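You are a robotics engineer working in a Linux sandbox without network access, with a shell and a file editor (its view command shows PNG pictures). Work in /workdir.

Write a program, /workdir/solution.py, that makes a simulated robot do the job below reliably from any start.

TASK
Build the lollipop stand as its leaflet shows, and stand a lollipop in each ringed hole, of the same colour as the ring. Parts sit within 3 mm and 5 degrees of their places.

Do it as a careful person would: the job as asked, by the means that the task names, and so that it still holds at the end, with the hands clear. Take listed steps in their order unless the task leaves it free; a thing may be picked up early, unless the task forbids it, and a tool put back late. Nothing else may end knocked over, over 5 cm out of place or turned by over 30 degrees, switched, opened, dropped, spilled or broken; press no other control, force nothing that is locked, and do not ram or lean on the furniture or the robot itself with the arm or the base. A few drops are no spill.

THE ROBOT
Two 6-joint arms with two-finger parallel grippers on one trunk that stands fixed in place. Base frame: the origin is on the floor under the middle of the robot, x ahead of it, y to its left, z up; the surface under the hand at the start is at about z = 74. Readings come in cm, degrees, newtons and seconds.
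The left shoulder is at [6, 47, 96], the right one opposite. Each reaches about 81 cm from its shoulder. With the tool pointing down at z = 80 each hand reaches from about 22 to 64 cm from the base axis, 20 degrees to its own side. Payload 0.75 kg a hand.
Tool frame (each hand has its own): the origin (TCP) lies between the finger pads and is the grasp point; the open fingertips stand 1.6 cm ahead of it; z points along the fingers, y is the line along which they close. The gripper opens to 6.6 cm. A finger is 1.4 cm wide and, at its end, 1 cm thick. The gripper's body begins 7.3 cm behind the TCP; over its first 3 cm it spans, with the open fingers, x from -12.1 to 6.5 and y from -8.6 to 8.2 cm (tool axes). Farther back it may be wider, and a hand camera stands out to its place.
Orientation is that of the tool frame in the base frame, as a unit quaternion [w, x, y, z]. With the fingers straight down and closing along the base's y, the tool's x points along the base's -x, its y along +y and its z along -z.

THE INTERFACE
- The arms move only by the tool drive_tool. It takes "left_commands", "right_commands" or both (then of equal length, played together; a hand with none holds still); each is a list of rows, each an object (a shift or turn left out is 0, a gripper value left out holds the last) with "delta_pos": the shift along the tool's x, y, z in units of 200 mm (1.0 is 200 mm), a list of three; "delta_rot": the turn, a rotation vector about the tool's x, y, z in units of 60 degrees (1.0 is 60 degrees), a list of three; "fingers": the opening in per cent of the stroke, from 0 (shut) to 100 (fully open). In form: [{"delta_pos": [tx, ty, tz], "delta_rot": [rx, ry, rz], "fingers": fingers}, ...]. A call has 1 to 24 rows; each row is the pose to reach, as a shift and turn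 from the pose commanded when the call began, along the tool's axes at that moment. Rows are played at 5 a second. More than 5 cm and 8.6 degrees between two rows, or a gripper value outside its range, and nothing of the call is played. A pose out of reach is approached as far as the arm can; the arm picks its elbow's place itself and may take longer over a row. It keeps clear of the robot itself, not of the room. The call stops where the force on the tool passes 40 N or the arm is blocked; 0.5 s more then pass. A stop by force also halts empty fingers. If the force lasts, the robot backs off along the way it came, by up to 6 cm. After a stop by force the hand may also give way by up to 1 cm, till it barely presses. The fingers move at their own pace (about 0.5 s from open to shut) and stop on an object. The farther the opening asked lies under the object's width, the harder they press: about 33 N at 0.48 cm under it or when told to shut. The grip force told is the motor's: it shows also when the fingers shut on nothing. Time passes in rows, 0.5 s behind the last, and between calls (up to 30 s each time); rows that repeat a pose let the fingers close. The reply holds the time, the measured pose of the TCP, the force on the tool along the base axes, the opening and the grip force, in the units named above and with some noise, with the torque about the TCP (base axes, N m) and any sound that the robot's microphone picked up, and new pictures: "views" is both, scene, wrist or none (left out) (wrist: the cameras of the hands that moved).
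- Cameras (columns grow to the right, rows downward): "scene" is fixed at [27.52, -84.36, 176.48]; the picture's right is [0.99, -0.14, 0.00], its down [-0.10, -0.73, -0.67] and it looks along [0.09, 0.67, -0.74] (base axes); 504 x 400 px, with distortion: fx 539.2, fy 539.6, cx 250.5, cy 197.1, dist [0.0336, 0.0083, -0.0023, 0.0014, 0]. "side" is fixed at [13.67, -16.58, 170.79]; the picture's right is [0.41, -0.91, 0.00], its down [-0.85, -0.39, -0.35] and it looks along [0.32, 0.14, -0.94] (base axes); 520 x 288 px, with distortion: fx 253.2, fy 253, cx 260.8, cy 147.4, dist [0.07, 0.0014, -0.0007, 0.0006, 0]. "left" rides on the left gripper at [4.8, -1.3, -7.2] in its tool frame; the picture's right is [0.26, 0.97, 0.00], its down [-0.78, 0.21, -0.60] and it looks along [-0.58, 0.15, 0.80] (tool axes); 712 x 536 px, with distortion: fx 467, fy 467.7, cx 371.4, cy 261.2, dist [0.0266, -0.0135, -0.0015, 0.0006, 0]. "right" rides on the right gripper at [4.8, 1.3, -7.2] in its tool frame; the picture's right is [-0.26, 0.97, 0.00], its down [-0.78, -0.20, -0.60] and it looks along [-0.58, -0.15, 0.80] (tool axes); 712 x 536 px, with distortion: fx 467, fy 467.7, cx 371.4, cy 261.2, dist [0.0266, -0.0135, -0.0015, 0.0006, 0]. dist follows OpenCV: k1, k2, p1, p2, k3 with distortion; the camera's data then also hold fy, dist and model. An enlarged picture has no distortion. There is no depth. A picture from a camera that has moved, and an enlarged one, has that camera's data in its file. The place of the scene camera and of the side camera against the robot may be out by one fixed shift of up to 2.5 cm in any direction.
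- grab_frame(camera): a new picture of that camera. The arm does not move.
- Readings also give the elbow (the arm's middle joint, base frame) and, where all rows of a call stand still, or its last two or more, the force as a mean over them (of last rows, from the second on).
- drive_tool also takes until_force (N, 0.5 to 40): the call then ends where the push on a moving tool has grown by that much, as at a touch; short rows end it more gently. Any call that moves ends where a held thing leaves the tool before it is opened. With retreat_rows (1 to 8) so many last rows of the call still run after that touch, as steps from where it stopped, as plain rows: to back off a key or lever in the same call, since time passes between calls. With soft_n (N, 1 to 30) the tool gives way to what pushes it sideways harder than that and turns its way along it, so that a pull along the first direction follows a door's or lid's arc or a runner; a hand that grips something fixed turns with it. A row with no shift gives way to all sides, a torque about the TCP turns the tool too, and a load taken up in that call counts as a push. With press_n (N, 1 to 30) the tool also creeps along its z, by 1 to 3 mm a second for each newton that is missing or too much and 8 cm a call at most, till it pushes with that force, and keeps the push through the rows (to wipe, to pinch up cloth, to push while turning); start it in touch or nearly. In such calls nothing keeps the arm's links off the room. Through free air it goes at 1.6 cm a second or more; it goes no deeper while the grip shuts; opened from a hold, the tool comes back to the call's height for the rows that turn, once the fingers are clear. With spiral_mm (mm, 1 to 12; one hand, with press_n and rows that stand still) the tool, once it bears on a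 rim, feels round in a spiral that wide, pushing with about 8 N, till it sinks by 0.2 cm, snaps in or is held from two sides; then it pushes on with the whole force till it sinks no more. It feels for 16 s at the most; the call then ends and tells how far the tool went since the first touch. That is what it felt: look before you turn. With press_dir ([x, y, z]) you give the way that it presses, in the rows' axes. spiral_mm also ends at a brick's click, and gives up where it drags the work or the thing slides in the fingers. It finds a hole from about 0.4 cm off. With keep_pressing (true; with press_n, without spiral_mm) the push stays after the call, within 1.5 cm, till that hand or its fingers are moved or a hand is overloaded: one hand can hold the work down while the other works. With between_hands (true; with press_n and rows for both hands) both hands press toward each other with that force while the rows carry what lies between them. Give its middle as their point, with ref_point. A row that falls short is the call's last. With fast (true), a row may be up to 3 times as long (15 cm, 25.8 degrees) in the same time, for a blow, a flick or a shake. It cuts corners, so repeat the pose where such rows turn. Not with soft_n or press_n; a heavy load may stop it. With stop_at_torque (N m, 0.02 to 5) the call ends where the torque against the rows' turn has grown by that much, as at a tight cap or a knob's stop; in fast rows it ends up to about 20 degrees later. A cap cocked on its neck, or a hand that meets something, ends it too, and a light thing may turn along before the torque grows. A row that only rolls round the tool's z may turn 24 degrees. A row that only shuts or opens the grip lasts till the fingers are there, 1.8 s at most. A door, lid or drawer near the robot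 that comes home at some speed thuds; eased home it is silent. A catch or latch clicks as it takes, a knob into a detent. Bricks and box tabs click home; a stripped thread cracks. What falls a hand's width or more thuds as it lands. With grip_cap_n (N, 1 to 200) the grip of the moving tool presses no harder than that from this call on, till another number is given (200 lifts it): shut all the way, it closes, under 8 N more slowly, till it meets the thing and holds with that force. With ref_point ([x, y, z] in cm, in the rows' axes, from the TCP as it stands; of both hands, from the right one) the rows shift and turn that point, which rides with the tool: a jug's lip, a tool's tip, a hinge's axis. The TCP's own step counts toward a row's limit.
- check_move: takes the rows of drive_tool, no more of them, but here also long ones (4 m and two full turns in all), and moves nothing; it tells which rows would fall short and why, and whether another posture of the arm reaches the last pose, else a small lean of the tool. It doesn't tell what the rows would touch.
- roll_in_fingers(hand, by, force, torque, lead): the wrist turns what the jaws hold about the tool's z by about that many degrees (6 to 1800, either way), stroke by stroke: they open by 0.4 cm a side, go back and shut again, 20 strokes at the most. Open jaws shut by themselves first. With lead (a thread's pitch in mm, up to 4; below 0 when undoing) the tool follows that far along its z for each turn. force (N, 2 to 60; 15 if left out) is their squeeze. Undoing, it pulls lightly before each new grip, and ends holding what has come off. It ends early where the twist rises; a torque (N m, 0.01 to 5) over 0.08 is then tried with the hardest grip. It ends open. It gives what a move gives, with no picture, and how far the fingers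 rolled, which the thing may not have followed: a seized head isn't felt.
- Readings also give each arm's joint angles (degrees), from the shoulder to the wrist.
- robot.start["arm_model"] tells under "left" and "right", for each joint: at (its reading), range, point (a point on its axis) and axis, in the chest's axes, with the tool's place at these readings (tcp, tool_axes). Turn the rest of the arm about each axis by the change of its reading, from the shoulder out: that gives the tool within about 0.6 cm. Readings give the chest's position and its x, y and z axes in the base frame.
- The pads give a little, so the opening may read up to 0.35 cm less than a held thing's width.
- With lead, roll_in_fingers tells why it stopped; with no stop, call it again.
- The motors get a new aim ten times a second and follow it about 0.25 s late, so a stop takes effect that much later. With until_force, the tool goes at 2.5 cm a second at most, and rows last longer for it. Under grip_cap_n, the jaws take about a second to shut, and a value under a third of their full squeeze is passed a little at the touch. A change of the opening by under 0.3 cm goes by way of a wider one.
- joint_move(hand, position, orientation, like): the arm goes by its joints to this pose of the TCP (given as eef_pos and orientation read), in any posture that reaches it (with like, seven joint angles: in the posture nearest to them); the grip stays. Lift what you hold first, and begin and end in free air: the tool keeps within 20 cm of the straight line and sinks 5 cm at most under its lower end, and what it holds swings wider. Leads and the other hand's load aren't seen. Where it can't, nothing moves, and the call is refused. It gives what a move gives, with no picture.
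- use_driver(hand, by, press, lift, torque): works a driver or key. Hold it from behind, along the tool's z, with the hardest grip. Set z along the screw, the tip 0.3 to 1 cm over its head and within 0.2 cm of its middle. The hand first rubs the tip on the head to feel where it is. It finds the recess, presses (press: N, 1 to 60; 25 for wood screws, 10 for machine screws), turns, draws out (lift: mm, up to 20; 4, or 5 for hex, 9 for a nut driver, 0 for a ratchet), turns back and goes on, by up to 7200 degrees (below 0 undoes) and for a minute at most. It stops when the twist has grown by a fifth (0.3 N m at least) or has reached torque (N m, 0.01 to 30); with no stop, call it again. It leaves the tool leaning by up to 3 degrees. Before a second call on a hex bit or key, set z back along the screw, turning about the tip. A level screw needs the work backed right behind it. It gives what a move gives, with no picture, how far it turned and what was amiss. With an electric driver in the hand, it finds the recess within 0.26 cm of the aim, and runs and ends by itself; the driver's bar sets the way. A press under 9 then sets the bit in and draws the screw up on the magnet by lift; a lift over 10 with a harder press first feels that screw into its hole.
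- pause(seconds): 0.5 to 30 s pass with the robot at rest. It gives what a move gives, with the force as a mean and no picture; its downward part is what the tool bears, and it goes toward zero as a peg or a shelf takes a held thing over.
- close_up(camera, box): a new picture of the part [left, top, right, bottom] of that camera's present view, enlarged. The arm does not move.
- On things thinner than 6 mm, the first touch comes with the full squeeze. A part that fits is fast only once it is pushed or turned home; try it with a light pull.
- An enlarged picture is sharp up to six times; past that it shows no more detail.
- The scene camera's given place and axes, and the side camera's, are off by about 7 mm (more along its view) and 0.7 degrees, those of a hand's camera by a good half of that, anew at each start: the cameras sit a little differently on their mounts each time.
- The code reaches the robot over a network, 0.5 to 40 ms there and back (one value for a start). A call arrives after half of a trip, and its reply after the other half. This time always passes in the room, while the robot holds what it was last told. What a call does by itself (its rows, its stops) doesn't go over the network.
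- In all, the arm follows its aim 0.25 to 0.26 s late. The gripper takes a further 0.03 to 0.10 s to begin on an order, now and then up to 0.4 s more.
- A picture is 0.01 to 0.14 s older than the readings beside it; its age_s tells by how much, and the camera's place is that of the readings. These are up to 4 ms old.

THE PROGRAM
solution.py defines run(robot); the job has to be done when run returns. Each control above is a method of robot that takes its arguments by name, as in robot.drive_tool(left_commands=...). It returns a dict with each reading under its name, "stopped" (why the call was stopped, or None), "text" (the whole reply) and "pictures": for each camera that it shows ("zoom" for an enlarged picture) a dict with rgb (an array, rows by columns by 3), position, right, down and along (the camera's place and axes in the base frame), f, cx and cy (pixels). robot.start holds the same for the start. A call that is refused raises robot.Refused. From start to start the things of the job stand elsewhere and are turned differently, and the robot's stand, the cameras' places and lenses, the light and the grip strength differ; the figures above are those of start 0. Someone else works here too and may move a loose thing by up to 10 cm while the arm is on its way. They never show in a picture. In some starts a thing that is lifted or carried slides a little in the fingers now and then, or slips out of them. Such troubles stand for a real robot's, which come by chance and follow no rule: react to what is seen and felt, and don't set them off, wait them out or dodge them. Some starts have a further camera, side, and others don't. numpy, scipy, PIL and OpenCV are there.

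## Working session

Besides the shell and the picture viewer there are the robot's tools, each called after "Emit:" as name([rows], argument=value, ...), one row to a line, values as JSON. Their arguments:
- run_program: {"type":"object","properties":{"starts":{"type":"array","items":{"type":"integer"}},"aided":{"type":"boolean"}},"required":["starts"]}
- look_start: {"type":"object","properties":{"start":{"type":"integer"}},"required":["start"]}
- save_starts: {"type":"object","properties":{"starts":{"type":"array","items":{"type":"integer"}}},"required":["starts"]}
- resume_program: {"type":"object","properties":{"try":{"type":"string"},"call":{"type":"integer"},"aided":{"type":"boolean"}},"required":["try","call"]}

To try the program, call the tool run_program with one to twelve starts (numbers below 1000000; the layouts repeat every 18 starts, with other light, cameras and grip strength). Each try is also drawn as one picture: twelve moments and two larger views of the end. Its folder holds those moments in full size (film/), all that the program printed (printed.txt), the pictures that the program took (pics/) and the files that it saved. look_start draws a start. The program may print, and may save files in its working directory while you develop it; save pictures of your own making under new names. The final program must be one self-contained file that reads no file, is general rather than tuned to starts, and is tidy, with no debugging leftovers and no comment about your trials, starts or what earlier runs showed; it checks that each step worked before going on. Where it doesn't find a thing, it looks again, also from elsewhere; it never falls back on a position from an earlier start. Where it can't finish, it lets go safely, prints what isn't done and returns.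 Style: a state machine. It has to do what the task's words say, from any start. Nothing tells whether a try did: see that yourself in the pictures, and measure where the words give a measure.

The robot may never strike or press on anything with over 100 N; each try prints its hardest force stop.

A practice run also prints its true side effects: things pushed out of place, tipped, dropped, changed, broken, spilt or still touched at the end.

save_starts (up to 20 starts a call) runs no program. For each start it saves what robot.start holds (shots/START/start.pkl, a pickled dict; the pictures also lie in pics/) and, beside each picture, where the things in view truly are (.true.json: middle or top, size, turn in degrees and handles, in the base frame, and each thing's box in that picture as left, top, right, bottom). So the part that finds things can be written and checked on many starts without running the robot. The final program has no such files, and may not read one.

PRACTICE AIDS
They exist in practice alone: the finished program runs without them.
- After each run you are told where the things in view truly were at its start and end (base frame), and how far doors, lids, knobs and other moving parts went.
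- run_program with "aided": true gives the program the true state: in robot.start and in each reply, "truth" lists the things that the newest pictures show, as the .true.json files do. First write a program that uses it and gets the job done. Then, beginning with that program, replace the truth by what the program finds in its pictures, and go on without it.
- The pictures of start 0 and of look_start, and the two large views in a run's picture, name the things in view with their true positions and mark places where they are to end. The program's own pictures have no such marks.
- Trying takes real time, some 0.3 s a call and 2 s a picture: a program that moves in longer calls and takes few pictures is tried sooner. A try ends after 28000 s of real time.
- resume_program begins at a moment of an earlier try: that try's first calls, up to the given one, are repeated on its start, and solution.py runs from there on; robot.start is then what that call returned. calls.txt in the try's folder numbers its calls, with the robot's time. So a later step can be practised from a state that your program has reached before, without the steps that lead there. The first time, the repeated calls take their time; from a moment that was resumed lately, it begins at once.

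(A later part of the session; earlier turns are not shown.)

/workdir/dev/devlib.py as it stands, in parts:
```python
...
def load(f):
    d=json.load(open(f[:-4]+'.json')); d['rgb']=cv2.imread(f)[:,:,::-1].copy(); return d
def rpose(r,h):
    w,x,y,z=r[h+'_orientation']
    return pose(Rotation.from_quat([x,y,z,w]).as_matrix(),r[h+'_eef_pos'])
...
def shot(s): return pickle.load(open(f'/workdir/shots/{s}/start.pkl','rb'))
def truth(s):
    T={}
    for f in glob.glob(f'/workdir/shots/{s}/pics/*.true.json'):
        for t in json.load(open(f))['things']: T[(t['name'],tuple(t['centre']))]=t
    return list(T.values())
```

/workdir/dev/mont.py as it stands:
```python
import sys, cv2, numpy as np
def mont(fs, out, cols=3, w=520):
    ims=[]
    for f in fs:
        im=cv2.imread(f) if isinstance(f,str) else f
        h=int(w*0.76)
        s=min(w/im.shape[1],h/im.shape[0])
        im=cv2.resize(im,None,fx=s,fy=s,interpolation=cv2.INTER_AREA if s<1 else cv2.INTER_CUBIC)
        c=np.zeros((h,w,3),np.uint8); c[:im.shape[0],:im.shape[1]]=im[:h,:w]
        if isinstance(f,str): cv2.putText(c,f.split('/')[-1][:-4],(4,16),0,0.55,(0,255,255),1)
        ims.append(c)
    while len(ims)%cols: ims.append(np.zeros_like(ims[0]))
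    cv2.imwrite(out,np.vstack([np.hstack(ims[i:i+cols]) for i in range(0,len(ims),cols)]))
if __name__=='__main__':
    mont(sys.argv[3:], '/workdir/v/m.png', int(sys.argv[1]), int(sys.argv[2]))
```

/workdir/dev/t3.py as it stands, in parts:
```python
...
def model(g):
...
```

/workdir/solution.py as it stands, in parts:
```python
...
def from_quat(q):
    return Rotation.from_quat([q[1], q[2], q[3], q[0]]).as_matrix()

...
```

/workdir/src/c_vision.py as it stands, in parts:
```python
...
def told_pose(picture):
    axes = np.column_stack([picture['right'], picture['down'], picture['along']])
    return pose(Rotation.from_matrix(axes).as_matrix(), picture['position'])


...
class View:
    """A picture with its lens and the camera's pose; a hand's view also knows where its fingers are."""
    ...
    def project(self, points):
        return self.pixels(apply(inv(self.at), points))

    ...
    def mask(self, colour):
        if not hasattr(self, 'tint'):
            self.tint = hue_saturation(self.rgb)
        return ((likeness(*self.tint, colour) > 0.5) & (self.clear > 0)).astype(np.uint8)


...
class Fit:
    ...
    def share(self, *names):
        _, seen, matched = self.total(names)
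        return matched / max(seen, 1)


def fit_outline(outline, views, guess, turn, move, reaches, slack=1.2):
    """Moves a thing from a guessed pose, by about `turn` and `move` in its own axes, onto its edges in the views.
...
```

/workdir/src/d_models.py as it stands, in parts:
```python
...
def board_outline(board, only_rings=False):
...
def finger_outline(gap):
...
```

```bash
cd /workdir; cat > src/a_geometry.py <<'EOF'
"""Builds the lollipop stand and stands a lollipop in each ringed hole.

Lengths are in cm, angles in degrees, and a pose is a 4 x 4 matrix.
"""
import itertools
import math
from dataclasses import dataclass, field

import cv2
import numpy as np
from scipy.optimize import least_squares
from scipy.spatial.transform import Rotation


# ---------------------------------------------------------------- geometry

UP = np.array([0.0, 0.0, 1.0])


def norm(v):
    return np.linalg.norm(v, axis=-1)


def unit(v):
    v = np.asarray(v, float)
    return v / np.maximum(norm(v), 1e-12)[..., None]


def rot(vector):
    """Rotation matrix of a rotation vector."""
    return cv2.Rodrigues(np.radians(np.asarray(vector, float)))[0]


def rotvec(R):
    return np.degrees(Rotation.from_matrix(R).as_rotvec())


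def about_axis(axis, angles):
    """Rotations about a coordinate axis, for one angle or an array of them."""
    angles = np.radians(angles)
    i, j = (axis + 1) % 3, (axis + 2) % 3
    R = np.zeros(np.shape(angles) + (3, 3))
    R[..., axis, axis] = 1
    R[..., i, i] = R[..., j, j] = np.cos(angles)
    R[..., j, i] = np.sin(angles)
    R[..., i, j] = -R[..., j, i]
    return R


def rx(angles):
    return about_axis(0, angles)


def ry(angles):
    return about_axis(1, angles)


def rz(angles):
    return about_axis(2, angles)


def pose(R=np.eye(3), p=(0, 0, 0)):
    T = np.zeros(np.broadcast_shapes(np.shape(R)[:-2], np.shape(p)[:-1]) + (4, 4))
    T[..., :3, :3], T[..., :3, 3], T[..., 3, 3] = R, p, 1
    return T


def shift(x=0.0, y=0.0, z=0.0):
    return pose(p=(x, y, z))


def inv(T):
    R = np.swapaxes(T[..., :3, :3], -1, -2)
    return pose(R, -(R @ T[..., :3, 3:])[..., 0])


def apply(T, points):
    """Points moved by a pose; with several poses, one set of points for each."""
    offset = T[:3, 3] if T.ndim == 2 else T[..., None, :3, 3]
    return np.asarray(points, float) @ np.swapaxes(T[..., :3, :3], -1, -2) + offset


def from_twist(x):
    return pose(rot(x[:3]), x[3:6])


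def to_twist(T):
    return np.concatenate([rotvec(T[..., :3, :3]), T[..., :3, 3]], -1)


def angle_between(a, b):
    return np.degrees(np.arccos(np.clip(np.sum(unit(a) * unit(b), -1), -1, 1)))


def wrap(angle):
    return (angle + 180) % 360 - 180


def heading(v):
    v = np.asarray(v)
    return np.degrees(np.arctan2(v[..., 1], v[..., 0]))


def turn_onto(a, b):
    """The smallest rotation that takes direction a to direction b."""
    axis = np.cross(a, b)
    if norm(axis) < 1e-9:
        axis = np.cross(a, np.eye(3)[np.argmin(np.abs(a))])
    return rot(unit(axis) * angle_between(a, b))


def levelled(T):
    """The same pose with its z axis set upright."""
    return pose(turn_onto(T[:3, 2], UP) @ T[:3, :3], T[:3, 3])


def blend(A, B, t):
    R = A[:3, :3] @ rot(t * rotvec(A[:3, :3].T @ B[:3, :3]))
    return pose(R, A[:3, 3] + t * (B[:3, 3] - A[:3, 3]))


def grid(*ranges):
    """Every combination of the values, as one flat array for each range."""
    return [values.ravel() for values in np.meshgrid(*ranges, indexing='ij')]


def tool_axes(azimuth, lean, roll=0.0):
    """Fingers leaning from straight down toward the azimuth; roll 0 has the camera underneath."""
    return rz(azimuth) @ ry(180 - np.asarray(lean)) @ rz(roll)
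EOF
cat > src/b_chain.py <<'EOF'


# ---------------------------------------------------------------- kinematics

DRIVEN = [0, 1, 3, 4, 5, 6]


class Chain:
    """An arm's kinematics. Its joints are waist, shoulder, elbow, forearm roll, wrist and tool roll."""

    def __init__(self, model, chest):
        point = np.array(model['point'])[DRIVEN] + chest
        side = model['axis'][0][2]
        self.signs = np.array([side, 1, 1, side, 1, side])
        self.low, self.high = np.array(model['range'])[DRIVEN].T
        self.shoulder = point[1]
        self.upper = norm(point[2] - point[1])
        self.fore = norm(point[4] - point[2])
        self.hand = norm(np.array(model['tcp']) + chest - point[4])
        self.bend = angle_between(point[2] - point[1], UP) - model['at'][1]

    def links(self, q):
        """Elbow, wrist and tool pose for one set of joint angles or an array of them."""
        q = np.moveaxis(np.asarray(q, float), -1, 0)
        waist = rz(q[0])
        elbow = self.shoulder + self.upper * (waist @ ry(q[1] + self.bend))[..., 2]
        R = waist @ ry(q[1] + q[2])
        wrist = elbow + self.fore * R[..., 2]
        R = R @ rz(q[3]) @ ry(q[4]) @ rz(q[5])
        return elbow, wrist, pose(R, wrist + self.hand * R[..., 2])

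    def tool(self, q):
        return self.links(q)[2]

    def joints(self, T):
        """Joint angles for tool poses, elbow up and wrist bent forward; NaN where out of reach."""
        w = T[..., :3, 3] - self.hand * T[..., :3, 2] - self.shoulder
        c = (norm(w) ** 2 - self.upper ** 2 - self.fore ** 2) / (2 * self.upper * self.fore)
        elbow = np.arccos(np.where(np.abs(c) < 1, c, np.nan))
        upper = np.arctan2(norm(w[..., :2]), w[..., 2]) - np.arctan2(self.fore * np.sin(elbow),
                                                                    self.upper + self.fore * c)
        waist, elbow, upper = heading(w), np.degrees(elbow), np.degrees(upper)
        M = ry(-upper - elbow) @ rz(-waist) @ T[..., :3, :3]
        return np.stack([waist, upper - self.bend, elbow + self.bend, heading(M[..., 2]),
                         angle_between(M[..., 2], UP), heading(M[..., 2, :] * [-1, 1, 1])], -1)

    def torques(self, q):
        """Rough gravity torques on the joints, in N m."""
        elbow, wrist, T = self.links(q)
        waist = rz(np.asarray(q)[..., 0])
        forearm, axis = unit(wrist - elbow), T[..., :3, 2]
        hand = 0.085 * (T[..., :3, :3] @ [-1.0, 0.0, 8.0])
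        at_elbow = hand + 0.13 * (wrist - elbow)
        at_shoulder = at_elbow + 0.22 * (elbow - self.shoulder)
        pairs = ((at_shoulder, UP), (at_shoulder, waist[..., 1]), (at_elbow, waist[..., 1]), (hand, forearm),
                 (hand, unit(np.cross(forearm, axis))), (hand, axis))
        return np.stack([np.sum(np.cross(UP, moment) * about, -1) for moment, about in pairs], -1)
EOF
cat > dev/t12.py <<'EOF'
from devlib import *
def refit(log,S,base):
    out=[]
    for h,r in log:
        p=r['pictures'][h]; told=told_pose(p); M=rpose(r,h); X=inv(M)@told
        v=View(p,np.eye(4),None,X,r[h+'_finger_gap'])
        T=inv(told)@shift(*base)
        obs=[];P=[]
        for c,xy in BASE.rings.items():
            n,l,st,ce=cv2.connectedComponentsWithStats(v.mask(c))
            e=v.project(apply(T,[*xy,0]))
            c=[(norm(ce[i]-e),i) for i in range(1,n) if st[i,4]>300 and l[int(ce[i][1]),int(ce[i][0])]!=i]
            if c and min(c)[0]<80: obs.append(ce[min(c)[1]]);P.append([*xy,0])
        if len(obs)<3: continue
        res=least_squares(lambda x:np.r_[(v.project(apply(from_twist(x)@T,P))-obs).ravel(),x[:3]*.35,x[3:]],np.zeros(6))
        F=fit_outline(board_outline(BASE),[v],from_twist(res.x)@T,5,3,(20,12,6,3,2))
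        if F.share()<0.6: print('bad',F.counts); continue
        out.append(dict(h=h,M=M,told=told,F=F,v=v,r=r))
    return out
D={}
log=pickle.load(open('../runs/005_start3/log.pkl','rb'))
D[3]=refit([(h,r) for i,(tag,h,c,r) in enumerate(log) if r.get('pictures') and tag=='rand'],shot(3),(41.8,-3.5,76.6))
log=pickle.load(open('../runs/004_start0/log.pkl','rb'))
D[0]=refit([(h,r) for h,T,r in log if r.get('pictures') and h in r['pictures']],shot(0),(46.8,-3.5,76.6))
for s in D:
    print(s,[(d['h'][0],round(d['F'].share(),2)) for d in D[s]])
    S=shot(s)
    for d in D[s][:3]:
        k=Chain(S['arm_model'][d['h']],[0,0,96]); q=k.joints(d['M']); print(q,np.array(d['r'][d['h']+'_joint angles'])[DRIVEN]*k.signs,k.torques(q))
        print(np.sqrt(np.diag(np.linalg.inv(d['F'].information)))*10, to_twist(inv(d['M'])@d['told']))
for s in D:
    for d in D[s]: d['v']=None; d['F']=(d['F'].pose,d['F'].information); d['r']={k:v for k,v in d['r'].items() if k!='pictures'}
pickle.dump(D,open('cal.pkl','wb'))
EOF
cd dev; python3 t12.py; cat ../runs/007_start2/calls.txt | head -20; ls ../runs/007_start2 ../runs/007_start2/pics; cat ../runs/007_start2/pics/*.json | head -c 900
python3 -c "
from devlib import *
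for s in range(18):
    T=truth(s); print(s,[ (t['name'][6:],t['centre'][:2],t['yaw']) for t in T if t['name'] in('stand base','stand shelf','lollipop sign')], shot(s)['chest position'])
"
```

```text
3 [('l', np.float64(0.96)), ('l', np.float64(1.0)), ('l', np.float64(0.95)), ('l', np.float64(1.0)), ('l', np.float64(0.94)), ('l', np.float64(1.0)), ('l', np.float64(0.87)), ('l', np.float64(0.93)), ('l', np.float64(0.96)), ('l', np.float64(0.91)), ('l', np.float64(0.9)), ('l', np.float64(0.96)), ('l', np.float64(0.84)), ('l', np.float64(0.88)), ('l', np.float64(1.0)), ('l', np.float64(1.0)), ('l', np.float64(0.83)), ('l', np.float64(1.0)), ('l', np.float64(0.99)), ('r', np.float64(0.98)), ('r', np.float64(0.94)), ('r', np.float64(0.95)), ('r', np.float64(0.97)), ('r', np.float64(0.96)), ('r', np.float64(0.95)), ('r', np.float64(0.94)), ('r', np.float64(0.98)), ('r', np.float64(0.93)), ('r', np.float64(0.93)), ('r', np.float64(0.99)), ('r', np.float64(0.97)), ('r', np.float64(0.91)), ('r', np.float64(0.92)), ('r', np.float64(0.79)), ('r', np.float64(0.98)), ('r', np.float64(0.86)), ('r', np.float64(0.99)), ('r', np.float64(1.0)), ('r', np.float64(0.93))]
[-52.01  23.51  76.95   0.54  80.25  24.98] [-52.   23.6  76.8   0.5  80.4  25.1] [0.   7.74 3.9  0.03 0.07 0.  ]
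[1.69 2.28 0.88 0.14 0.3  0.46] [-31.12 -24.05  72.39   4.87  -1.23  -7.24]
[-65.85  41.65  44.52  -1.75  78.95 -92.8 ] [-65.8  41.6  44.6  -1.8  78.9 -92.7] [ 0.    9.43  4.06 -0.06  0.17 -0.02]
[2.02 1.96 1.11 0.17 0.11 0.32] [-31.14 -24.04  72.46   4.78  -1.23  -7.23]
[-73.36  32.64  67.7   42.11  53.49 159.85] [-73.4  32.6  67.7  42.1  53.5 159.9] [ 0.    8.75  4.09 -0.37  0.14 -0.04]
[2.01 2.41 0.82 0.11 0.1  0.28] [-31.14 -23.94  72.37   4.81  -1.32  -7.24]
0 [('r', np.float64(0.94)), ('r', np.float64(0.93)), ('r', np.float64(0.94)), ('r', np.float64(0.88)), ('r', np.float64(0.82)), ('r', np.float64(0.84)), ('r', np.float64(0.97)), ('r', np.float64(0.89)), ('r', np.float64(0.89)), ('r', np.float64(0.9)), ('l', np.float64(0.97)), ('l', np.float64(0.98)), ('l', np.float64(0.9)), ('l', np.float64(0.86)), ('l', np.float64(0.86)), ('l', np.float64(0.97)), ('l', np.float64(0.88))]
[59.42 42.09 47.87  0.02 90.46 59.3 ] [59.4 42.1 47.9  0.1 90.4 59.3] [ 0.    9.33  3.94  0.07  0.04 -0.  ]
[2.11 1.78 1.41 0.26 0.1  0.37] [-25.69 -33.29 100.79   4.91   1.15  -7.21]
[51.63 25.39 78.14 -0.02 77.13  6.6 ] [51.6 25.3 78.3  0.  77.1  6.6] [ 0.    7.88  3.87  0.01  0.08 -0.  ]
[1.71 1.68 1.07 0.19 0.12 0.32] [-25.78 -33.32 100.79   5.01   1.24  -7.2 ]
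[ 51.56  19.04 108.13  -3.6   33.59   9.26] [ 51.6  19.  108.1  -3.6  33.7   9.2] [0.   6.8  3.41 0.03 0.3  0.  ]
[1.04 1.14 1.13 0.21 0.15 0.19] [-25.71 -33.27 100.75   4.99   1.25  -7.27]
1 4.0 s drive_tool
2 9.1 s drive_tool
3 9.1 s close_up
4 13.1 s drive_tool
5 13.1 s close_up
6 15.0 s drive_tool
7 15.0 s close_up
8 16.5 s drive_tool
9 18.3 s drive_tool
10 20.0 s drive_tool
11 21.8 s drive_tool
12 26.4 s drive_tool
13 29.1 s drive_tool
14 31.8 s drive_tool
15 34.6 s drive_tool
16 37.4 s drive_tool
17 40.1 s drive_tool
18 42.9 s drive_tool
19 45.6 s drive_tool
20 48.3 s drive_tool
../runs/007_start2:
calls.txt
film
film.png
log.pkl
pics
printed.txt
solution.py

../runs/007_start2/pics:
000_left.json
000_left.png
000_right.json
000_right.png
000_scene.json
000_scene.png
000_side.json
000_side.png
004_zoom.json
004_zoom.png
006_zoom.json
006_zoom.png
009_zoom.json
009_zoom.png
010_left.json
010_left.png
011_left.json
011_left.png
012_left.json
012_left.png
014_left.json
014_left.png
{"position": [31.0, 20.27, 109.54], "right": [-0.2555, 0.9666, 0.0184], "down": [0.7869, 0.1968, 0.5849], "along": [0.5618, 0.1639, -0.8109], "f": 467.0, "cx": 371.4, "cy": 261.2, "fy": 467.7, "dist": [0.0266, -0.0135, -0.0015, 0.0006, 0], "model": "radial", "age_s": 0.036}{"position": [22.85, -7.26, 113.98], "right": [0.2494, 0.9682, -0.0223], "down": [0.7842, -0.1884, 0.5912], "along": [0.5682, -0.1649, -0.8061], "f": 467.0, "cx": 371.4, "cy": 261.2, "fy": 467.7, "dist": [0.0266, -0.0135, -0.0015, 0.0006, 0], "model": "radial", "age_s": 0.032}{"position": [17.47, -71.99, 145.44], "right": [0.9034, -0.4289, 0.0], "down": [-0.2716, -0.572, -0.774], "along": [0.3319, 0.6992, -0.6332], "f": 539.2, "cx": 250.5, "cy": 197.1, "fy": 539.6, "dist": [0.0336, 0.0083, -0.0023, 0.0014, 0], "model": "radial",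 "age_s": 0.063}{"position": [61.64, 65.27, 136.4], "right": [-0.9142, 0.4053, 0.0], "down":0 [('shelf', [37.3, -27.2], -76.0), ('op sign', [58.7, -23.7], -83.0), ('base', [46.8, -3.5], -90.0)] [-0.0, 0.01, 95.99]
1 [('shelf', [35.2, -0.7], -89.0), ('op sign', [46.5, -21.7], -76.0), ('base', [46.8, 1.5], -90.0)] [-0.01, 0.01, 96.0]
2 [('shelf', [34.3, -15.3], 89.0), ('op sign', [57.6, -33.8], -94.0), ('base', [46.8, -8.5], -90.0)] [0.01, -0.0, 96.01]
3 [('shelf', [29.3, -3.5], -90.0), ('op sign', [52.5, -28.5], -105.0), ('base', [41.8, -3.5], -90.0)] [-0.01, 0.0, 96.01]
4 [('shelf', [28.8, -5.0], -99.0), ('op sign', [43.5, -28.8], -114.0), ('base', [41.8, -3.5], -90.0)] [0.01, -0.0, 96.01]
5 [('shelf', [35.0, 1.1], -99.0), ('op sign', [47.1, -23.5], -95.0), ('base', [46.8, 1.5], -90.0)] [-0.0, 0.01, 96.0]
6 [('shelf', [36.1, 2.7], -94.0), ('op sign', [47.4, -21.6], -68.0), ('base', [46.8, 1.5], -90.0)] [0.0, 0.0, 96.01]
7 [('shelf', [33.9, -14.3], 107.0), ('op sign', [57.3, -24.0], -95.0), ('base', [46.8, 1.5], -90.0)] [0.0, 0.01, 96.0]
8 [('shelf', [33.6, -5.4], -93.0), ('op sign', [45.7, -31.9], -89.0), ('base', [46.8, -8.5], -90.0)] [0.0, 0.01, 96.01]
9 [('shelf', [30.4, -3.3], -93.0), ('op sign', [38.6, -24.9], -99.0), ('base', [41.8, 1.5], -90.0)] [-0.0, 0.01, 95.99]
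10 [('shelf', [38.6, -15.1], 87.0), ('op sign', [61.4, -28.8], -83.0), ('base', [51.8, -3.5], -90.0)] [-0.01, 0.0, 96.02]
11 [('shelf', [35.4, -14.2], -92.0), ('op sign', [57.0, -29.0], -92.0), ('base', [46.8, -8.5], -90.0)] [0.01, 0.01, 96.0]
12 [('shelf', [31.6, 0.0], -94.0), ('op sign', [47.0, -24.8], -123.0), ('base', [46.8, 1.5], -90.0)] [0.0, -0.01, 96.0]
13 [('shelf', [35.3, -4.7], -94.0), ('op sign', [43.5, -30.7], -70.0), ('base', [46.8, -8.5], -90.0)] [-0.0, 0.01, 95.98]
14 [('shelf', [30.3, -9.5], -90.0), ('op sign', [47.8, -33.3], -109.0), ('base', [46.8, -8.5], -90.0)] [-0.01, 0.0, 95.99]
15 [('shelf', [34.1, -18.8], 77.0), ('op sign', [53.5, -31.3], -82.0), ('base', [46.8, -8.5], -90.0)] [-0.01, 0.01, 95.99]
16 [('shelf', [32.8, -11.0], -96.0), ('op sign', [51.5, -31.7], -98.0), ('base', [46.8, -8.5], -90.0)] [-0.01, 0.01, 96.0]
17 [('shelf', [32.3, -9.8], -97.0), ('op sign', [54.5, -29.6], -91.0), ('base', [46.8, -8.5], -90.0)] [0.0, -0.0, 96.01]
```

```bash
cd /workdir/dev; cat > t13.py <<'EOF'
from devlib import *
D=pickle.load(open('cal.pkl','rb'))
for s in D:
  S=shot(s)
  for h in ('left','right'):
    k=Chain(S['arm_model'][h],[0,0,96]); L=[d for d in D[s] if d['h']==h]
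    Xs=np.array([to_twist(inv(d['M'])@d['told']) for d in L]); X0=inv(rpose(S,h))@told_pose(S['pictures'][h])
    print(s,h,len(L),'X mean',Xs.mean(0),'std',Xs.std(0),'start',to_twist(X0))
    X=from_twist(Xs.mean(0))
    B=shift(41.8 if s==3 else 46.8,-3.5,76.6)
    for src in ('told','read'):
      q=k.joints(np.array([d['told']@inv(X) if src=='told' else d['M'] for d in L])); tau=k.torques(q)
      Fp=np.array([d['F'][0] for d in L]); W=np.array([np.linalg.cholesky(np.linalg.inv(np.linalg.inv(d['F'][1])+np.diag([.1]*3+[.02]*3)**2)).T for d in L])
      def E(x,mode):
        dq=x[:6]+0*q
        if 's' in mode: dq=dq+x[6:12]*(tau-[0,8,3.5,0,0,0])
        if 't' in mode: dq=dq+x[24:30]*np.tanh(tau/.05)*[0,0,0,1,1,1]
        if 'g' in mode: dq=dq+x[30:36]*(q-q.mean(0))/57.3
        T=k.tool(q+dq)
        if 'b' in mode: T=pose(p=k.shoulder)@from_twist(x[18:24]*[1,1,0,1,1,1])@pose(p=-k.shoulder)@T
        if 'm' in mode: T=pose(p=k.shoulder)@from_twist(x[18:24]*[0,0,0,1,1,1])@pose(p=-k.shoulder)@T
        return to_twist(inv(Fp)@inv(T@from_twist(x[12:18])@X)@B)
      def f(x,mode): return np.r_[(W@E(x,mode)[...,None]).ravel(),x*.2]
      for mode in ('','s','sm','sb','sbt','sbg') if len(L)>12 and src=='told' else ('s',):
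        r=least_squares(f,np.zeros(36),args=(mode,)); e=E(r.x,mode)
        print('  ',src,mode,'chi %.2f'%np.sqrt((r.fun[:-36]**2).mean()),'rms',np.sqrt((e**2).mean(0)),'off',r.x[:6],'cam',r.x[12:18])
        if mode: print('        sag',r.x[6:12],*(['base',r.x[18:24]] if 'b' in mode or 'm' in mode else []),*(['play',r.x[27:30]] if 't' in mode else []),*(['gain',r.x[30:36]] if 'g' in mode else []))
    p=S['pictures'][h]; v=View(p,X0)
    F=fit_outline(finger_outline(S[h+'_finger_gap']),[v],np.eye(4),.5,.4,(60,40,20,10,5,3,2))
    print('   finger fit: camera offset',to_twist(inv(F.pose)),F.share())
EOF
python3 t13.py
```

```text
3 left 19 X mean [-31.13 -23.99  72.4    4.82  -1.28  -7.25] std [0.05 0.06 0.04 0.04 0.04 0.01] start [-31.21 -23.98  72.37   4.82  -1.24  -7.26]
   told  chi 1.49 rms [0.18 1.46 0.12 0.02 0.03 0.1 ] off [ 1.35 -0.46  0.07 -2.49  1.66  0.35] cam [-0.29  0.21  0.35 -0.27  0.27  0.29]
   told s chi 1.44 rms [0.2  1.45 0.11 0.02 0.03 0.11] off [ 1.37 -0.38 -0.01 -2.53  1.69  0.4 ] cam [-0.28  0.18  0.4  -0.26  0.29  0.28]
        sag [-0.   -0.04 -0.02 -0.05  0.07  2.36]
   told sm chi 1.12 rms [0.27 1.17 0.08 0.02 0.02 0.1 ] off [ 0.1  -0.27  0.12 -2.5   1.73 -0.22] cam [ 0.11 -0.03 -0.22 -0.2   0.11  0.17]
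        sag [-0.   -0.02  0.3   0.18 -0.23  0.57] base [-0.   -0.    0.    1.24  0.53  0.19]
   told sb chi 0.89 rms [0.15 1.06 0.07 0.02 0.02 0.09] off [ 0.76 -0.53  0.16 -2.42  1.79  0.11] cam [-0.1  -0.03  0.11 -0.17  0.22  0.14]
        sag [-0.   -0.01  0.16 -0.   -0.27 -0.52] base [-0.13  0.56  0.    0.78  0.2   0.09]
   told sbt chi 0.89 rms [0.15 1.06 0.07 0.02 0.02 0.09] off [ 0.77 -0.59  0.15 -2.42  1.78  0.11] cam [-0.1  -0.04  0.11 -0.17  0.22  0.12]
        sag [-0.   -0.01  0.14 -0.08 -0.38 -2.51] base [-0.08  0.59 -0.    0.78  0.2   0.06] play [0.   0.05 0.12]
   told sbg chi 0.89 rms [0.15 1.06 0.07 0.02 0.02 0.09] off [ 0.77 -0.85  0.39 -2.41  1.82  0.12] cam [-0.11 -0.05  0.12 -0.18  0.22  0.13]
        sag [-0.    0.06 -0.02  0.1  -0.22 -0.57] base [-0.03  0.62 -0.    0.8   0.13 -0.01] gain [ 0.1  -0.28  0.01  0.11  0.07  0.01]
   read s chi 1.52 rms [0.21 1.45 0.14 0.03 0.03 0.11] off [ 1.42 -0.37  0.08 -2.55  1.61  0.42] cam [-0.28  0.16  0.42 -0.24  0.3   0.23]
        sag [ 0.   -0.04 -0.05 -0.24 -0.05  2.76]
   finger fit: camera offset [-0.02  0.6  -0.16 -0.55  0.18  0.14] 0.9807692307692307
3 right 20 X mean [-25.69 -33.37 100.77   4.85   1.27  -7.2 ] std [0.05 0.07 0.05 0.12 0.11 0.03] start [-25.6  -33.37 100.83   4.94   1.42  -7.23]
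   told  chi 1.53 rms [0.35 1.12 0.17 0.04 0.06 0.1 ] off [-1.79 -0.24 -0.19  3.27  1.74 -1.6 ] cam [ 0.25 -0.23 -1.6  -0.24 -0.14 -0.26]
   told s chi 1.49 rms [0.36 1.1  0.16 0.04 0.05 0.1 ] off [-1.81 -0.16 -0.25  3.29  1.79 -1.61] cam [ 0.24 -0.25 -1.61 -0.24 -0.15 -0.28]
        sag [-0.   -0.02 -0.08 -0.02 -0.07  0.66]
   told sm chi 1.11 rms [0.31 0.91 0.12 0.03 0.05 0.1 ] off [-0.83 -0.35  0.01  3.31  1.81 -1.16] cam [-0.01 -0.28 -1.16 -0.23 -0.   -0.45]
        sag [-0.    0.02 -0.07  0.02 -0.    0.73] base [-0.   -0.   -0.    0.88 -0.44 -0.17]
   told sb chi 0.93 rms [0.24 0.82 0.1  0.02 0.05 0.09] off [-1.41  0.01 -0.05  3.22  1.74 -1.46] cam [ 0.11 -0.28 -1.47 -0.2  -0.12 -0.32]
        sag [0.   0.01 0.03 0.33 0.14 0.47] base [ 0.49  0.23 -0.    0.51 -0.19  0.04]
   told sbt chi 0.92 rms [0.23 0.82 0.09 0.03 0.05 0.09] off [-1.4  -0.03 -0.02  3.22  1.74 -1.46] cam [ 0.11 -0.28 -1.46 -0.2  -0.11 -0.35]
        sag [0.   0.01 0.03 0.28 0.06 0.86] base [ 0.49  0.23  0.    0.54 -0.18 -0.01] play [ 0.01  0.04 -0.05]
   told sbg chi 0.89 rms [0.2  0.85 0.1  0.02 0.05 0.08] off [-1.3  -0.37  0.47  3.2   1.79 -1.4 ] cam [ 0.08 -0.24 -1.4  -0.14 -0.09 -0.6 ]
        sag [-0.    0.06 -0.2  -0.05  0.34 -0.49] base [ 0.55  0.16  0.    0.77 -0.02 -0.41] gain [ 0.05 -0.25 -0.27 -0.14  0.03  0.02]
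   read s chi 1.44 rms [0.33 1.08 0.15 0.04 0.05 0.1 ] off [-1.63 -0.08 -0.3   3.25  1.73 -1.52] cam [ 0.21 -0.22 -1.52 -0.27 -0.11 -0.34]
        sag [-0.   -0.02 -0.06 -0.16 -0.01  1.36]
   finger fit: camera offset [ 0.07  0.2  -0.25 -0.68 -0.23 -0.47] 0.9807692307692307
0 left 7 X mean [-31.16 -24.01  72.37   4.83  -1.28  -7.26] std [0.05 0.05 0.03 0.04 0.04 0.01] start [-31.14 -23.94  72.36   4.85  -1.29  -7.26]
   told s chi 0.86 rms [0.18 0.39 0.07 0.02 0.03 0.03] off [-1.43 -0.61  0.83  2.55 -2.88  0.77] cam [ 0.44  0.13  0.76 -0.24 -0.35 -0.24]
        sag [-0.    0.04  0.11  0.47  0.2  -0.83]
   read s chi 0.86 rms [0.18 0.38 0.1  0.02 0.03 0.03] off [-1.47 -0.67  0.93  2.5  -2.86  0.74] cam [ 0.44  0.13  0.74 -0.24 -0.34 -0.21]
        sag [-0.    0.05  0.06  0.03  0.1   0.55]
   finger fit: camera offset [ 0.19  0.63 -0.22 -0.66 -0.2  -0.21] 1.0
0 right 10 X mean [-25.72 -33.37 100.75   4.86   1.29  -7.27] std [0.06 0.1  0.04 0.11 0.1  0.04] start [-25.75 -33.27 100.72   4.89   1.11  -7.19]
   told s chi 0.76 rms [0.11 0.21 0.06 0.02 0.03 0.03] off [ 0.    0.15 -0.    0.2  -0.85  0.13] cam [-0.02  0.04  0.13 -0.62  0.14  0.06]
        sag [-0.    0.01 -0.05 -0.12 -0.08 -1.55]
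   read s chi 0.81 rms [0.16 0.19 0.04 0.03 0.02 0.04] off [ 0.01 -0.07  0.33  0.17 -0.92  0.14] cam [-0.03  0.01  0.14 -0.62  0.14  0.11]
        sag [ 0.    0.02  0.01  0.24  0.02 -2.56]
   finger fit: camera offset [-0.25 -0.02  0.24  0.1  -0.12 -0.01] 0.2549019607843137
```

```bash
cd /workdir; cat > src/b_chain.py <<'EOF'


# ---------------------------------------------------------------- kinematics

DRIVEN = [0, 1, 3, 4, 5, 6]


class Chain:
    """An arm's kinematics. Its joints are waist, shoulder, elbow, forearm roll, wrist and tool roll.

    `errors` holds the joints' zero errors and the twist by which the arm's mounting is out.
    """

    def __init__(self, model, chest, errors=np.zeros(12)):
        point = np.array(model['point'])[DRIVEN] + chest
        self.low, self.high = np.array(model['range'])[DRIVEN].T
        self.offsets = errors[:6]
        self.mount = pose(p=point[1]) @ from_twist(errors[6:12])
        self.shoulder = self.mount[:3, 3]
        self.upper = norm(point[2] - point[1])
        self.fore = norm(point[4] - point[2])
        self.hand = norm(np.array(model['tcp']) + chest - point[4])
        self.bend = angle_between(point[2] - point[1], UP) - model['at'][1]

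    def links(self, q):
        """Elbow, wrist and tool pose for one set of joint angles or an array of them."""
        q = np.moveaxis(q + self.offsets, -1, 0)
        waist = self.mount[:3, :3] @ rz(q[0])
        elbow = self.shoulder + self.upper * (waist @ ry(q[1] + self.bend))[..., 2]
        R = waist @ ry(q[1] + q[2])
        wrist = elbow + self.fore * R[..., 2]
        R = R @ rz(q[3]) @ ry(q[4]) @ rz(q[5])
        return elbow, wrist, pose(R, wrist + self.hand * R[..., 2])

    def tool(self, q):
        return self.links(q)[2]

    def joints(self, T):
        """Joint angles for tool poses, elbow up and wrist bent forward; NaN where out of reach."""
        T = inv(self.mount) @ T
        w = T[..., :3, 3] - self.hand * T[..., :3, 2]
        c = (norm(w) ** 2 - self.upper ** 2 - self.fore ** 2) / (2 * self.upper * self.fore)
        bend = np.arccos(np.where(np.abs(c) < 1, c, np.nan))
        rise = np.arctan2(self.fore * np.sin(bend), self.upper + self.fore * c)
        waist, upper, bend = heading(w), angle_between(w, UP) - np.degrees(rise), np.degrees(bend)
        M = ry(-upper - bend) @ rz(-waist) @ T[..., :3, :3]
        return np.stack([waist, upper - self.bend, bend + self.bend, heading(M[..., 2]),
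                         angle_between(M[..., 2], UP), heading(M[..., 2, :] * [-1, 1, 1])], -1) - self.offsets
EOF
cat > dev/e5.py <<'EOF'

import pickle
def rpose(r,h):
    w,x,y,z=r[h+'_orientation']
    return pose(Rotation.from_quat([x,y,z,w]).as_matrix(),r[h+'_eef_pos'])
class A:
    def __init__(s,robot,h):
        s.robot=robot; s.h=h; s.k=Chain(robot.start['arm_model'][h],np.array([0,0,96.])); s.take(robot.start); s.u=s.q.copy()
        sd=-1 if h=='left' else 1; s.sg=np.array([sd,1,1,sd,1,sd])
        d=np.array([.3,.7,.5,.5,.35,.45]); b=np.array([0,-.5,0,0,0,0]); s.lead=np.array([b-d,b+d])
    def take(s,r): s.r=r; s.T=rpose(r,s.h); s.q=s.k.joints(s.T)
    def play(s,qs,**kw):
        D=to_twist(inv(s.k.tool(s.u))@s.k.tool(np.array(qs)))
        r=s.robot.drive_tool(**{s.h+'_commands':[{'delta_pos':(d[3:]/20).tolist(),'delta_rot':(d[:3]/60).tolist()} for d in D]},**kw)
        s.u=np.array(qs[-1]); s.take(r)
        if r['stopped']: print('STOP',r['stopped'])
    def go(s,q,step=(4,7.5),**kw):
        n=1
        while True:
            Q=np.linspace(s.u,q,n+1); T=s.k.tool(Q); D=to_twist(inv(T[:-1])@T[1:])
            if norm(D[:,3:]).max()<step[0] and norm(D[:,:3]).max()<step[1]: break
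            n+=1
        for i in range(1,n+1,24): s.play(Q[i:i+24],**kw)
    def jm(s,T):
        x,y,z,w=Rotation.from_matrix(T[:3,:3]).as_quat(); q=s.k.joints(T)
        t=s.r['clock']
        r=s.robot.joint_move(hand=s.h,position=T[:3,3].tolist(),orientation=[w,x,y,z],like=np.insert(q*s.sg,2,0).tolist())
        s.take(r); s.u=q; print('jm dt',r['clock']-t,'u-q',s.u-s.q,r['text'][:150].replace('\n','|'))
    def band(s):
        u0=s.u.copy(); o=[]
        for g in (1,-1):
            s.go(u0-g*1.5); s.play([u0-g*a for a in (1.2,.9,.6,.4,.2,.1,0)]); o.append(s.u-s.q)
        print('band up',o[0],'down',o[1],'mid',(o[0]+o[1])/2)
    def creep(s,goal,n=6):
        G=s.k.tool(goal)
        for i in range(n):
            e=goal-s.q; act=np.abs(e)>[.04,.06,.1,.15,.12,.2]; side=(e>0).astype(int); J=np.arange(6)
            u=np.where(act,goal+s.lead[side,J],s.q+s.lead.mean(0)); q0=s.q.copy()
            s.play([u,u]); mv=(s.q-q0)*np.sign(e)
            s.lead[side,J]=np.where(act,u-s.q+np.where(mv<.05,.08*np.sign(e),0),s.lead[side,J])
            print('  ',i,'err',s.T[:3,3]-G[:3,3],'dq',s.q-goal,'lead',s.lead[0],s.lead[1])
def run(robot):
    np.set_printoptions(precision=2,suppress=True,linewidth=220)
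    L,R=A(robot,'left'),A(robot,'right')
    for i in range(4):
        L.take(robot.pause(seconds=.5)); print(L.q,np.array(L.r['left_joint angles'])[DRIVEN]*L.sg,L.T[:3,3])
    L.band()
    L.jm(L.k.tool(L.u)); L.band()
    R.go(R.k.joints(pose(tool_axes(10,10),(35,-45,105))))
    for az,lean,roll,p in ((0,57,180,(45,0,100)),(-40,57,180,(52,0,100))):
        T=pose(tool_axes(az,lean,roll),p); L.go(L.k.joints(T)); print(L.u)
        L.band()
        for dz in (-1.5,-2,-2.5,-3.5):
            print(' dz',dz); L.creep(L.k.joints(shift(z=dz)@T),5 if dz==-1.5 else 3)
    L.go(L.k.joints(shift(z=5)@T),until_force=0.6)
    print(L.r['text'][:300]); L.u=L.q.copy(); L.band()
    L.jm(L.k.tool(L.u)); L.band()
EOF
cat src/a_geometry.py src/b_chain.py dev/e5.py > solution.py
```

```text
(no output)
```

Emit:
run_program(starts=[3])

```text
start 3: the program ran to its end; ended at 77 s after 63 calls; force stops 0; side effects: none; picture: runs/008_start3/film.png
truly, at the start (base frame, cm): stand post middle [44.5, -22.7, 79.5], turned -105.0 degrees; stand post middle [42.7, -29.5, 79.5], turned -105.0 degrees; stand shelf middle [29.3, -3.5, 74.9], turned -90.0 degrees; lollipop sign middle [52.5, -28.5, 80.7], turned -105.0 degrees; purple lollipop middle [51.9, 8.7, 74.9], turned -78.0 degrees; blue lollipop middle [28.5, 11.7, 74.9], turned 60.0 degrees; pink lollipop middle [47.4, 25.9, 74.9], turned 111.0 degrees; red lollipop middle [38.4, 21.3, 78.8], turned -176.0 degrees; yellow lollipop middle [37.9, 26.6, 74.9], turned -95.0 degrees; green lollipop middle [54.3, 0.6, 74.9], turned -53.0 degrees; orange lollipop middle [30.3, -22.4, 74.9], turned 117.0 degrees; brown lollipop middle [38.4, 14.7, 78.8], turned -129.0 degrees; lollipop holder middle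 [41.8, 18.0, 75.0], turned -90.0 degrees; stand base middle [41.8, -3.5, 75.3], turned -90.0 degrees; folded orange t-shirt middle [42.0, 44.5, 77.1], turned -89.0 degrees; parts holder middle [47.9, -27.3, 75.0], turned -105.0 degrees
truly, at the end (base frame, cm): stand post middle [44.5, -22.7, 79.5], turned -105.0 degrees; stand post middle [42.7, -29.5, 79.5], turned -105.0 degrees; stand shelf middle [29.3, -3.5, 74.9], turned -90.0 degrees; lollipop sign middle [52.5, -28.5, 80.7], turned -105.0 degrees; purple lollipop middle [51.9, 8.7, 74.9], turned -78.0 degrees; blue lollipop middle [28.5, 11.7, 74.9], turned 60.0 degrees; pink lollipop middle [47.4, 25.9, 74.9], turned 111.0 degrees; red lollipop middle [38.4, 21.3, 78.8], turned -176.0 degrees; yellow lollipop middle [37.9, 26.6, 74.9], turned -95.0 degrees; green lollipop middle [54.3, 0.6, 74.9], turned -53.0 degrees; orange lollipop middle [30.3, -22.4, 74.9], turned 117.0 degrees; lollipop leaflet middle [68.2, -3.5, 87.3], turned -90.0 degrees; stand base middle [41.8, -3.5, 75.3], turned -90.0 degrees; brown lollipop middle [38.4, 14.7, 78.8], turned -129.0 degrees; lollipop holder middle [41.8, 18.0, 75.0], turned -90.0 degrees; green toffee middle [33.5, -42.5, 75.2], turned -89.0 degrees
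1  0.16 -0.01  0.42]
   4 err [-0.04 -0.02 -0.02] dq [-0.06 -0.    0.02  0.25  0.06 -0.33] lead [-0.37 -2.16 -0.87  0.07 -0.61 -0.78] [ 0.37 -0.61 -0.11 -0.08 -0.01  0.42]
 dz -2
   0 err [ 0.04 -0.13  0.18] dq [-0.03  0.02 -0.07  0.45 -0.49 -1.05] lead [-0.37 -2.16 -0.87  0.07 -0.12  0.27] [ 0.47 -0.63 -0.04 -0.54 -0.01  0.42]
   1 err [ 0.    0.01 -0.04] dq [-0.03  0.01  0.09  0.65 -0.09  0.02] lead [-0.37 -2.16 -0.87 -0.66 -0.12  0.27] [ 0.47 -0.63 -0.04 -0.54  0.07  0.4 ]
   2 err [-0.14 -0.05 -0.17] dq [ 0.02  0.03  0.06 -1.92  0.07  1.63] lead [-0.37 -2.16 -0.87  1.27 -0.12  0.27] [ 0.47 -0.63 -0.04 -0.54  0.07  0.4 ]
 dz -2.5
   0 err [ 0.03  0.04 -0.11] dq [-0.06  0.11 -0.05  0.99  0.24 -1.07] lead [-0.37 -2.16 -0.87  1.27 -0.36  1.35] [ 0.47 -0.73  0.01 -1.52  0.07  0.4 ]
   1 err [0.12 0.16 0.05] dq [-0.01 -0.06  0.02  1.98  0.29 -0.39] lead [-0.37 -2.1  -0.87 -0.79 -0.73  1.35] [ 0.48 -0.73  0.01 -1.52  0.07  0.78]
   2 err [ 0.07 -0.03  0.14] dq [ 0.02 -0.03  0.04  0.87 -0.41 -0.52] lead [-0.37 -2.1  -0.87 -1.66 -0.33  1.35] [ 0.48 -0.73  0.01 -1.52  0.07  1.39]
 dz -3.5
   0 err [-0.11  0.16  0.15] dq [ 0.04 -0.47  0.47 -0.28  0.02  0.33] lead [-0.37 -2.1  -0.87 -1.66 -0.35  1.02] [ 0.48 -0.27 -0.46 -1.24  0.07  1.39]
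   1 err [-0.17  0.16 -0.46] dq [ 0.09 -0.01  0.53 -1.61  0.03  1.23] lead [-0.37 -2.1  -1.48 -1.66 -0.35 -0.29] [ 0.48 -0.25 -0.46  0.45  0.07  1.39]
   2 err [-0.03  0.03 -0.09] dq [-0.01  0.01  0.05 -0.19  0.12  0.07] lead [-0.37 -2.1  -1.53 -1.66 -0.35 -0.36] [ 0.48 -0.25 -0.46  0.64  0.07  1.39]
STOP stopped in row 1 (left hand): the force on the tool changed by as much as was asked; the commanded pose now lies on the row's line, as far along as the tool got
clock: 65.0
left_eef_pos: [51.92, -0.24, 96.79]
left_orientation: [0.167, 0.827, -0.3, 0.445]
left_wrist_force: [1.3, -1.3, 0.1]
left_torque: [0.05, 0.02, 0.03]
left_finger_gap: 6.58
left_grasp_force: 0.0
left_joint angles: [47.6, 32.4, 0.0, 77.9, -24.9, 14.3, -151.3]
left_elbow: [20.18, 31.33, 117.
band up [ 0.08  0.19  0.23 -1.33  0.14  0.8 ] down [-0.29 -0.86 -0.81 -1.22  0.17  1.05] mid [-0.1  -0.34 -0.29 -1.27  0.16  0.92]
jm dt 0.7000000000000028 u-q [-0.28 -0.84 -0.73  0.56  0.12 -0.2 ] clock: 71.3|left_eef_pos: [51.93, 0.14, 95.27]|left_orientation: [0.163, 0.834, -0.299, 0.434]|left_wrist_force: [-0.8, 0.3, 0.0]|left_torque: [0.02, 
band up [ 0.06 -0.61 -0.33  1.19  0.22 -1.08] down [-0.18 -1.92 -1.18 -0.48 -0.51  0.56] mid [-0.06 -1.27 -0.75  0.36 -0.15 -0.26]
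```

```bash
cd /workdir; cut -c1-200 runs/008_start3/printed.txt | head -34
```

```text
[-43.37  19.65  83.27  -0.13  78.38 -43.11] [-43.4  19.6  83.3  -0.1  78.3 -43.1] [38.31 16.42 95.57]
[-43.37  19.65  83.27  -0.13  78.38 -43.11] [-43.4  19.6  83.3  -0.1  78.3 -43.1] [38.31 16.42 95.57]
[-43.37  19.65  83.29  -0.13  78.36 -43.11] [-43.4  19.6  83.3  -0.1  78.3 -43.1] [38.31 16.42 95.56]
[-43.37  19.63  83.33  -0.13  78.35 -43.11] [-43.4  19.6  83.4  -0.1  78.3 -43.1] [38.3  16.43 95.56]
band up [0.31 0.42 0.42 0.2  0.13 0.27] down [-0.4  -0.79 -0.36  0.1  -0.15 -0.54] mid [-0.05 -0.19  0.03  0.15 -0.01 -0.13]
jm dt 0.8000000000000007 u-q [-0.35 -0.87 -0.23  0.2   0.04 -0.62] clock: 10.4|left_eef_pos: [38.34, 16.68, 94.78]|left_orientation: [-0.017, 0.004, 1.0, 0.012]|left_wrist_force: [2.0, -1.6, 0.8]|left
band up [ 0.17 -0.34 -0.28  0.24  0.04  0.11] down [-0.14 -1.73 -0.74 -0.09 -0.12 -0.12] mid [ 0.01 -1.04 -0.51  0.07 -0.04 -0.  ]
[-64.67  36.29  64.8   58.45  62.81  94.34]
band up [ 0.31 -0.61 -0.34  0.34  0.2   0.48] down [-0.19 -2.1  -0.39  0.34 -0.46 -0.53] mid [ 0.06 -1.36 -0.37  0.34 -0.13 -0.03]
 dz -1.5
   0 err [-0.17 -0.05 -1.33] dq [-0.11  0.92  0.57 -0.07 -0.32 -0.07] lead [-0.19 -2.12 -0.5  -0.5  -0.03 -0.38] [ 0.3   0.2  -0.07  0.57  0.35  0.45]
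   1 err [-0.16  0.23 -0.45] dq [-0.14  0.24  0.3  -0.04  0.71 -0.13] lead [-0.19 -2.36 -0.8  -0.5  -0.03 -0.38] [ 0.52  0.2  -0.07  0.57 -0.36  0.45]
   2 err [ 0.12  0.24 -0.02] dq [ 0.23 -0.09  0.03 -0.34  0.22 -0.12] lead [-0.19 -2.28 -0.83 -0.5  -0.26 -0.38] [ 0.29  0.2  -0.07  0.57 -0.36  0.45]
   3 err [ 0.11  0.03 -0.76] dq [ 0.14  0.71  0.   -0.09 -0.12 -0.1 ] lead [-0.32 -2.28 -0.83 -0.5  -0.14 -0.38] [ 0.29 -0.51 -0.07  0.66 -0.36  0.45]
   4 err [-0.11 -0.12  0.01] dq [-0.06 -0.07 -0.05 -0.39 -0.18  0.08] lead [-0.26 -2.2  -0.83 -0.5  -0.14 -0.38] [ 0.29 -0.51 -0.07  0.66 -0.36  0.45]
 dz -2
   0 err [ 0.12 -0.09 -0.36] dq [ 0.07  0.63 -0.49 -0.08  0.07  0.34] lead [-0.26 -2.2  -0.83 -0.5  -0.21 -0.71] [ 0.22 -1.14  0.42  0.74 -0.36  0.45]
   1 err [ 0.03 -0.07 -0.34] dq [ 0.06  0.4  -0.27 -0.37 -0.05  0.01] lead [-0.4  -2.61 -0.83 -0.5  -0.21 -0.73] [ 0.22 -1.14  0.69  0.74 -0.36  0.45]
   2 err [ 0.03 -0.04 -0.1 ] dq [-0.    0.23 -0.24 -0.03  0.1   0.07] lead [-0.4  -2.84 -0.83 -0.5  -0.21 -0.73] [ 0.22 -1.14  1.01  0.77 -0.36  0.45]
 dz -2.5
   0 err [-0.08  0.1  -0.1 ] dq [-0.01 -0.19  0.46 -0.01 -0.08  0.2 ] lead [-0.4  -2.84 -0.83 -0.5  -0.12 -0.93] [ 0.22 -1.14  0.55  0.78 -0.36  0.45]
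   1 err [-0.04 -0.12  0.31] dq [-0.02 -0.21 -0.32 -0.4  -0.05 -0.25] lead [-0.4  -2.84 -0.51 -0.5  -0.12 -0.68] [ 0.22 -0.86  0.55  0.78 -0.36  0.45]
   2 err [-0.06  0.07 -0.3 ] dq [-0.01 -0.18  0.98  0.54 -0.62  0.03] lead [-0.4  -2.84 -0.51 -0.5  -0.12 -0.68] [ 0.22 -0.6  -0.43  0.24 -0.36  0.42]
 dz -3.5
   0 err [-0.05 -0.05 -0.06] dq [-0.03  0.02  0.01 -0.13 -0.09 -0.03] lead [-0.4  -2.84 -0.51 -0.5  -0.12 -0.65] [ 0.22 -0.62 -0.43  0.37 -0.36  0.42]
   1 err [-0.13 -0.05 -0.13] dq [-0.02 -0.08  0.08 -0.61 -0.19 -0.08] lead [-0.4  -2.84 -0.51 -0.5  -0.12 -0.65] [ 0.22 -0.62 -0.43  0.37 -0.36  0.42]
   2 err [-0.06 -0.21 -0.05] dq [-0.02 -0.06  0.11 -0.17 -0.67 -0.18] lead [-0.4  -2.84 -0.51 -0.5  -0.12 -0.65] [ 0.22 -0.48 -0.43  0.54  0.39  0.42]
[-47.53  30.16  75.44  20.05  18.69 156.81]
band up [ 0.15 -0.73 -0.56  0.81 -0.23 -0.35] down [-0.22 -1.94 -0.69  0.36 -0.61 -0.73] mid [-0.04 -1.34 -0.62  0.59 -0.42 -0.54]
 dz -1.5
   0 err [ 0.07 -0.08  1.06] dq [-0.03 -0.59 -0.62 -0.2   0.4   0.13] lead [-0.37 -2.25 -0.51 -0.5  -0.52 -0.78] [ 0.22 -0.48  0.19  0.74  0.39  0.42]
   1 err [ 0.    0.05 -0.3 ] dq [-0.    0.15  0.3   0.78 -0.28  0.  ] lead [-0.37 -2.25 -0.51 -0.5  -0.24 -0.78] [ 0.22 -0.63 -0.11 -0.04  0.39  0.42]
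   2 err [-0.14  0.09 -0.19] dq [-0.04 -0.09  0.21 -0.57  0.4   0.18] lead [-0.37 -2.16 -0.72  0.07 -0.24 -0.78] [ 0.22 -0.63 -0.11 -0.04 -0.01  0.42]
   3 err [-0.12  0.03 -0.17] dq [-0.08 -0.02  0.13 -0.21  0.3  -0.13] lead [-0.37 -2.16 -0.85  0.07 -0.55 -0.78] [ 0.22 -0.61 -0.11  0.16 -0.01  0.42]
```

```bash
cd /workdir; python3 - <<'EOF'
s=open('dev/e5.py').read()
s=s[:s.index('def run(robot)')]
s+='''
def peck(A,T,bias,prof,extra,lift=1.2):
    g=A.k.joints(T); up=A.k.joints(shift(z=lift)@T)-g
    sg=np.where(np.abs(up)>.03,np.sign(up),1); ex=sg*np.array([.9,1.5,1.2,1.1,.9,1.1])
    A.play([g+bias+up*a+ex*b for a,b in zip(prof,extra)])
    print('    err',A.T[:3,3]-T[:3,3],'dq',A.q-g,'bias',bias)
    return bias+g-A.q
def run(robot):
    np.set_printoptions(precision=2,suppress=True,linewidth=220)
    L,R=A(robot,'left'),A(robot,'right')
    R.go(R.k.joints(pose(tool_axes(10,10),(35,-45,105))))
    for az,lean,roll,p in ((0,57,180,(45,0,100)),(-30,57,180,(52,0,100)),(-20,24,0,(45,25,95))):
        T=pose(tool_axes(az,lean,roll),p); L.go(L.k.joints(T)); print(L.u)
        for prof,extra in (((1,1,1,.6,.3,.1,0),(1,1,1,.6,.3,.1,0)),((1,1,1,.8,.6,.4,.2,0),(1,1,.6,.2,0,0,0,0)),((1,1,.5,0),(1,1,.5,0))):
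            print(' profile',prof,extra); b=np.zeros(6)
            for dz in (0,0,0,0,-1.5,-1.5): b=peck(L,shift(z=dz)@T,b,prof,extra)
'''
open('dev/e6.py','w').write(s)
EOF
cat src/a_geometry.py src/b_chain.py dev/e6.py > solution.py
```

```text
(no output)
```

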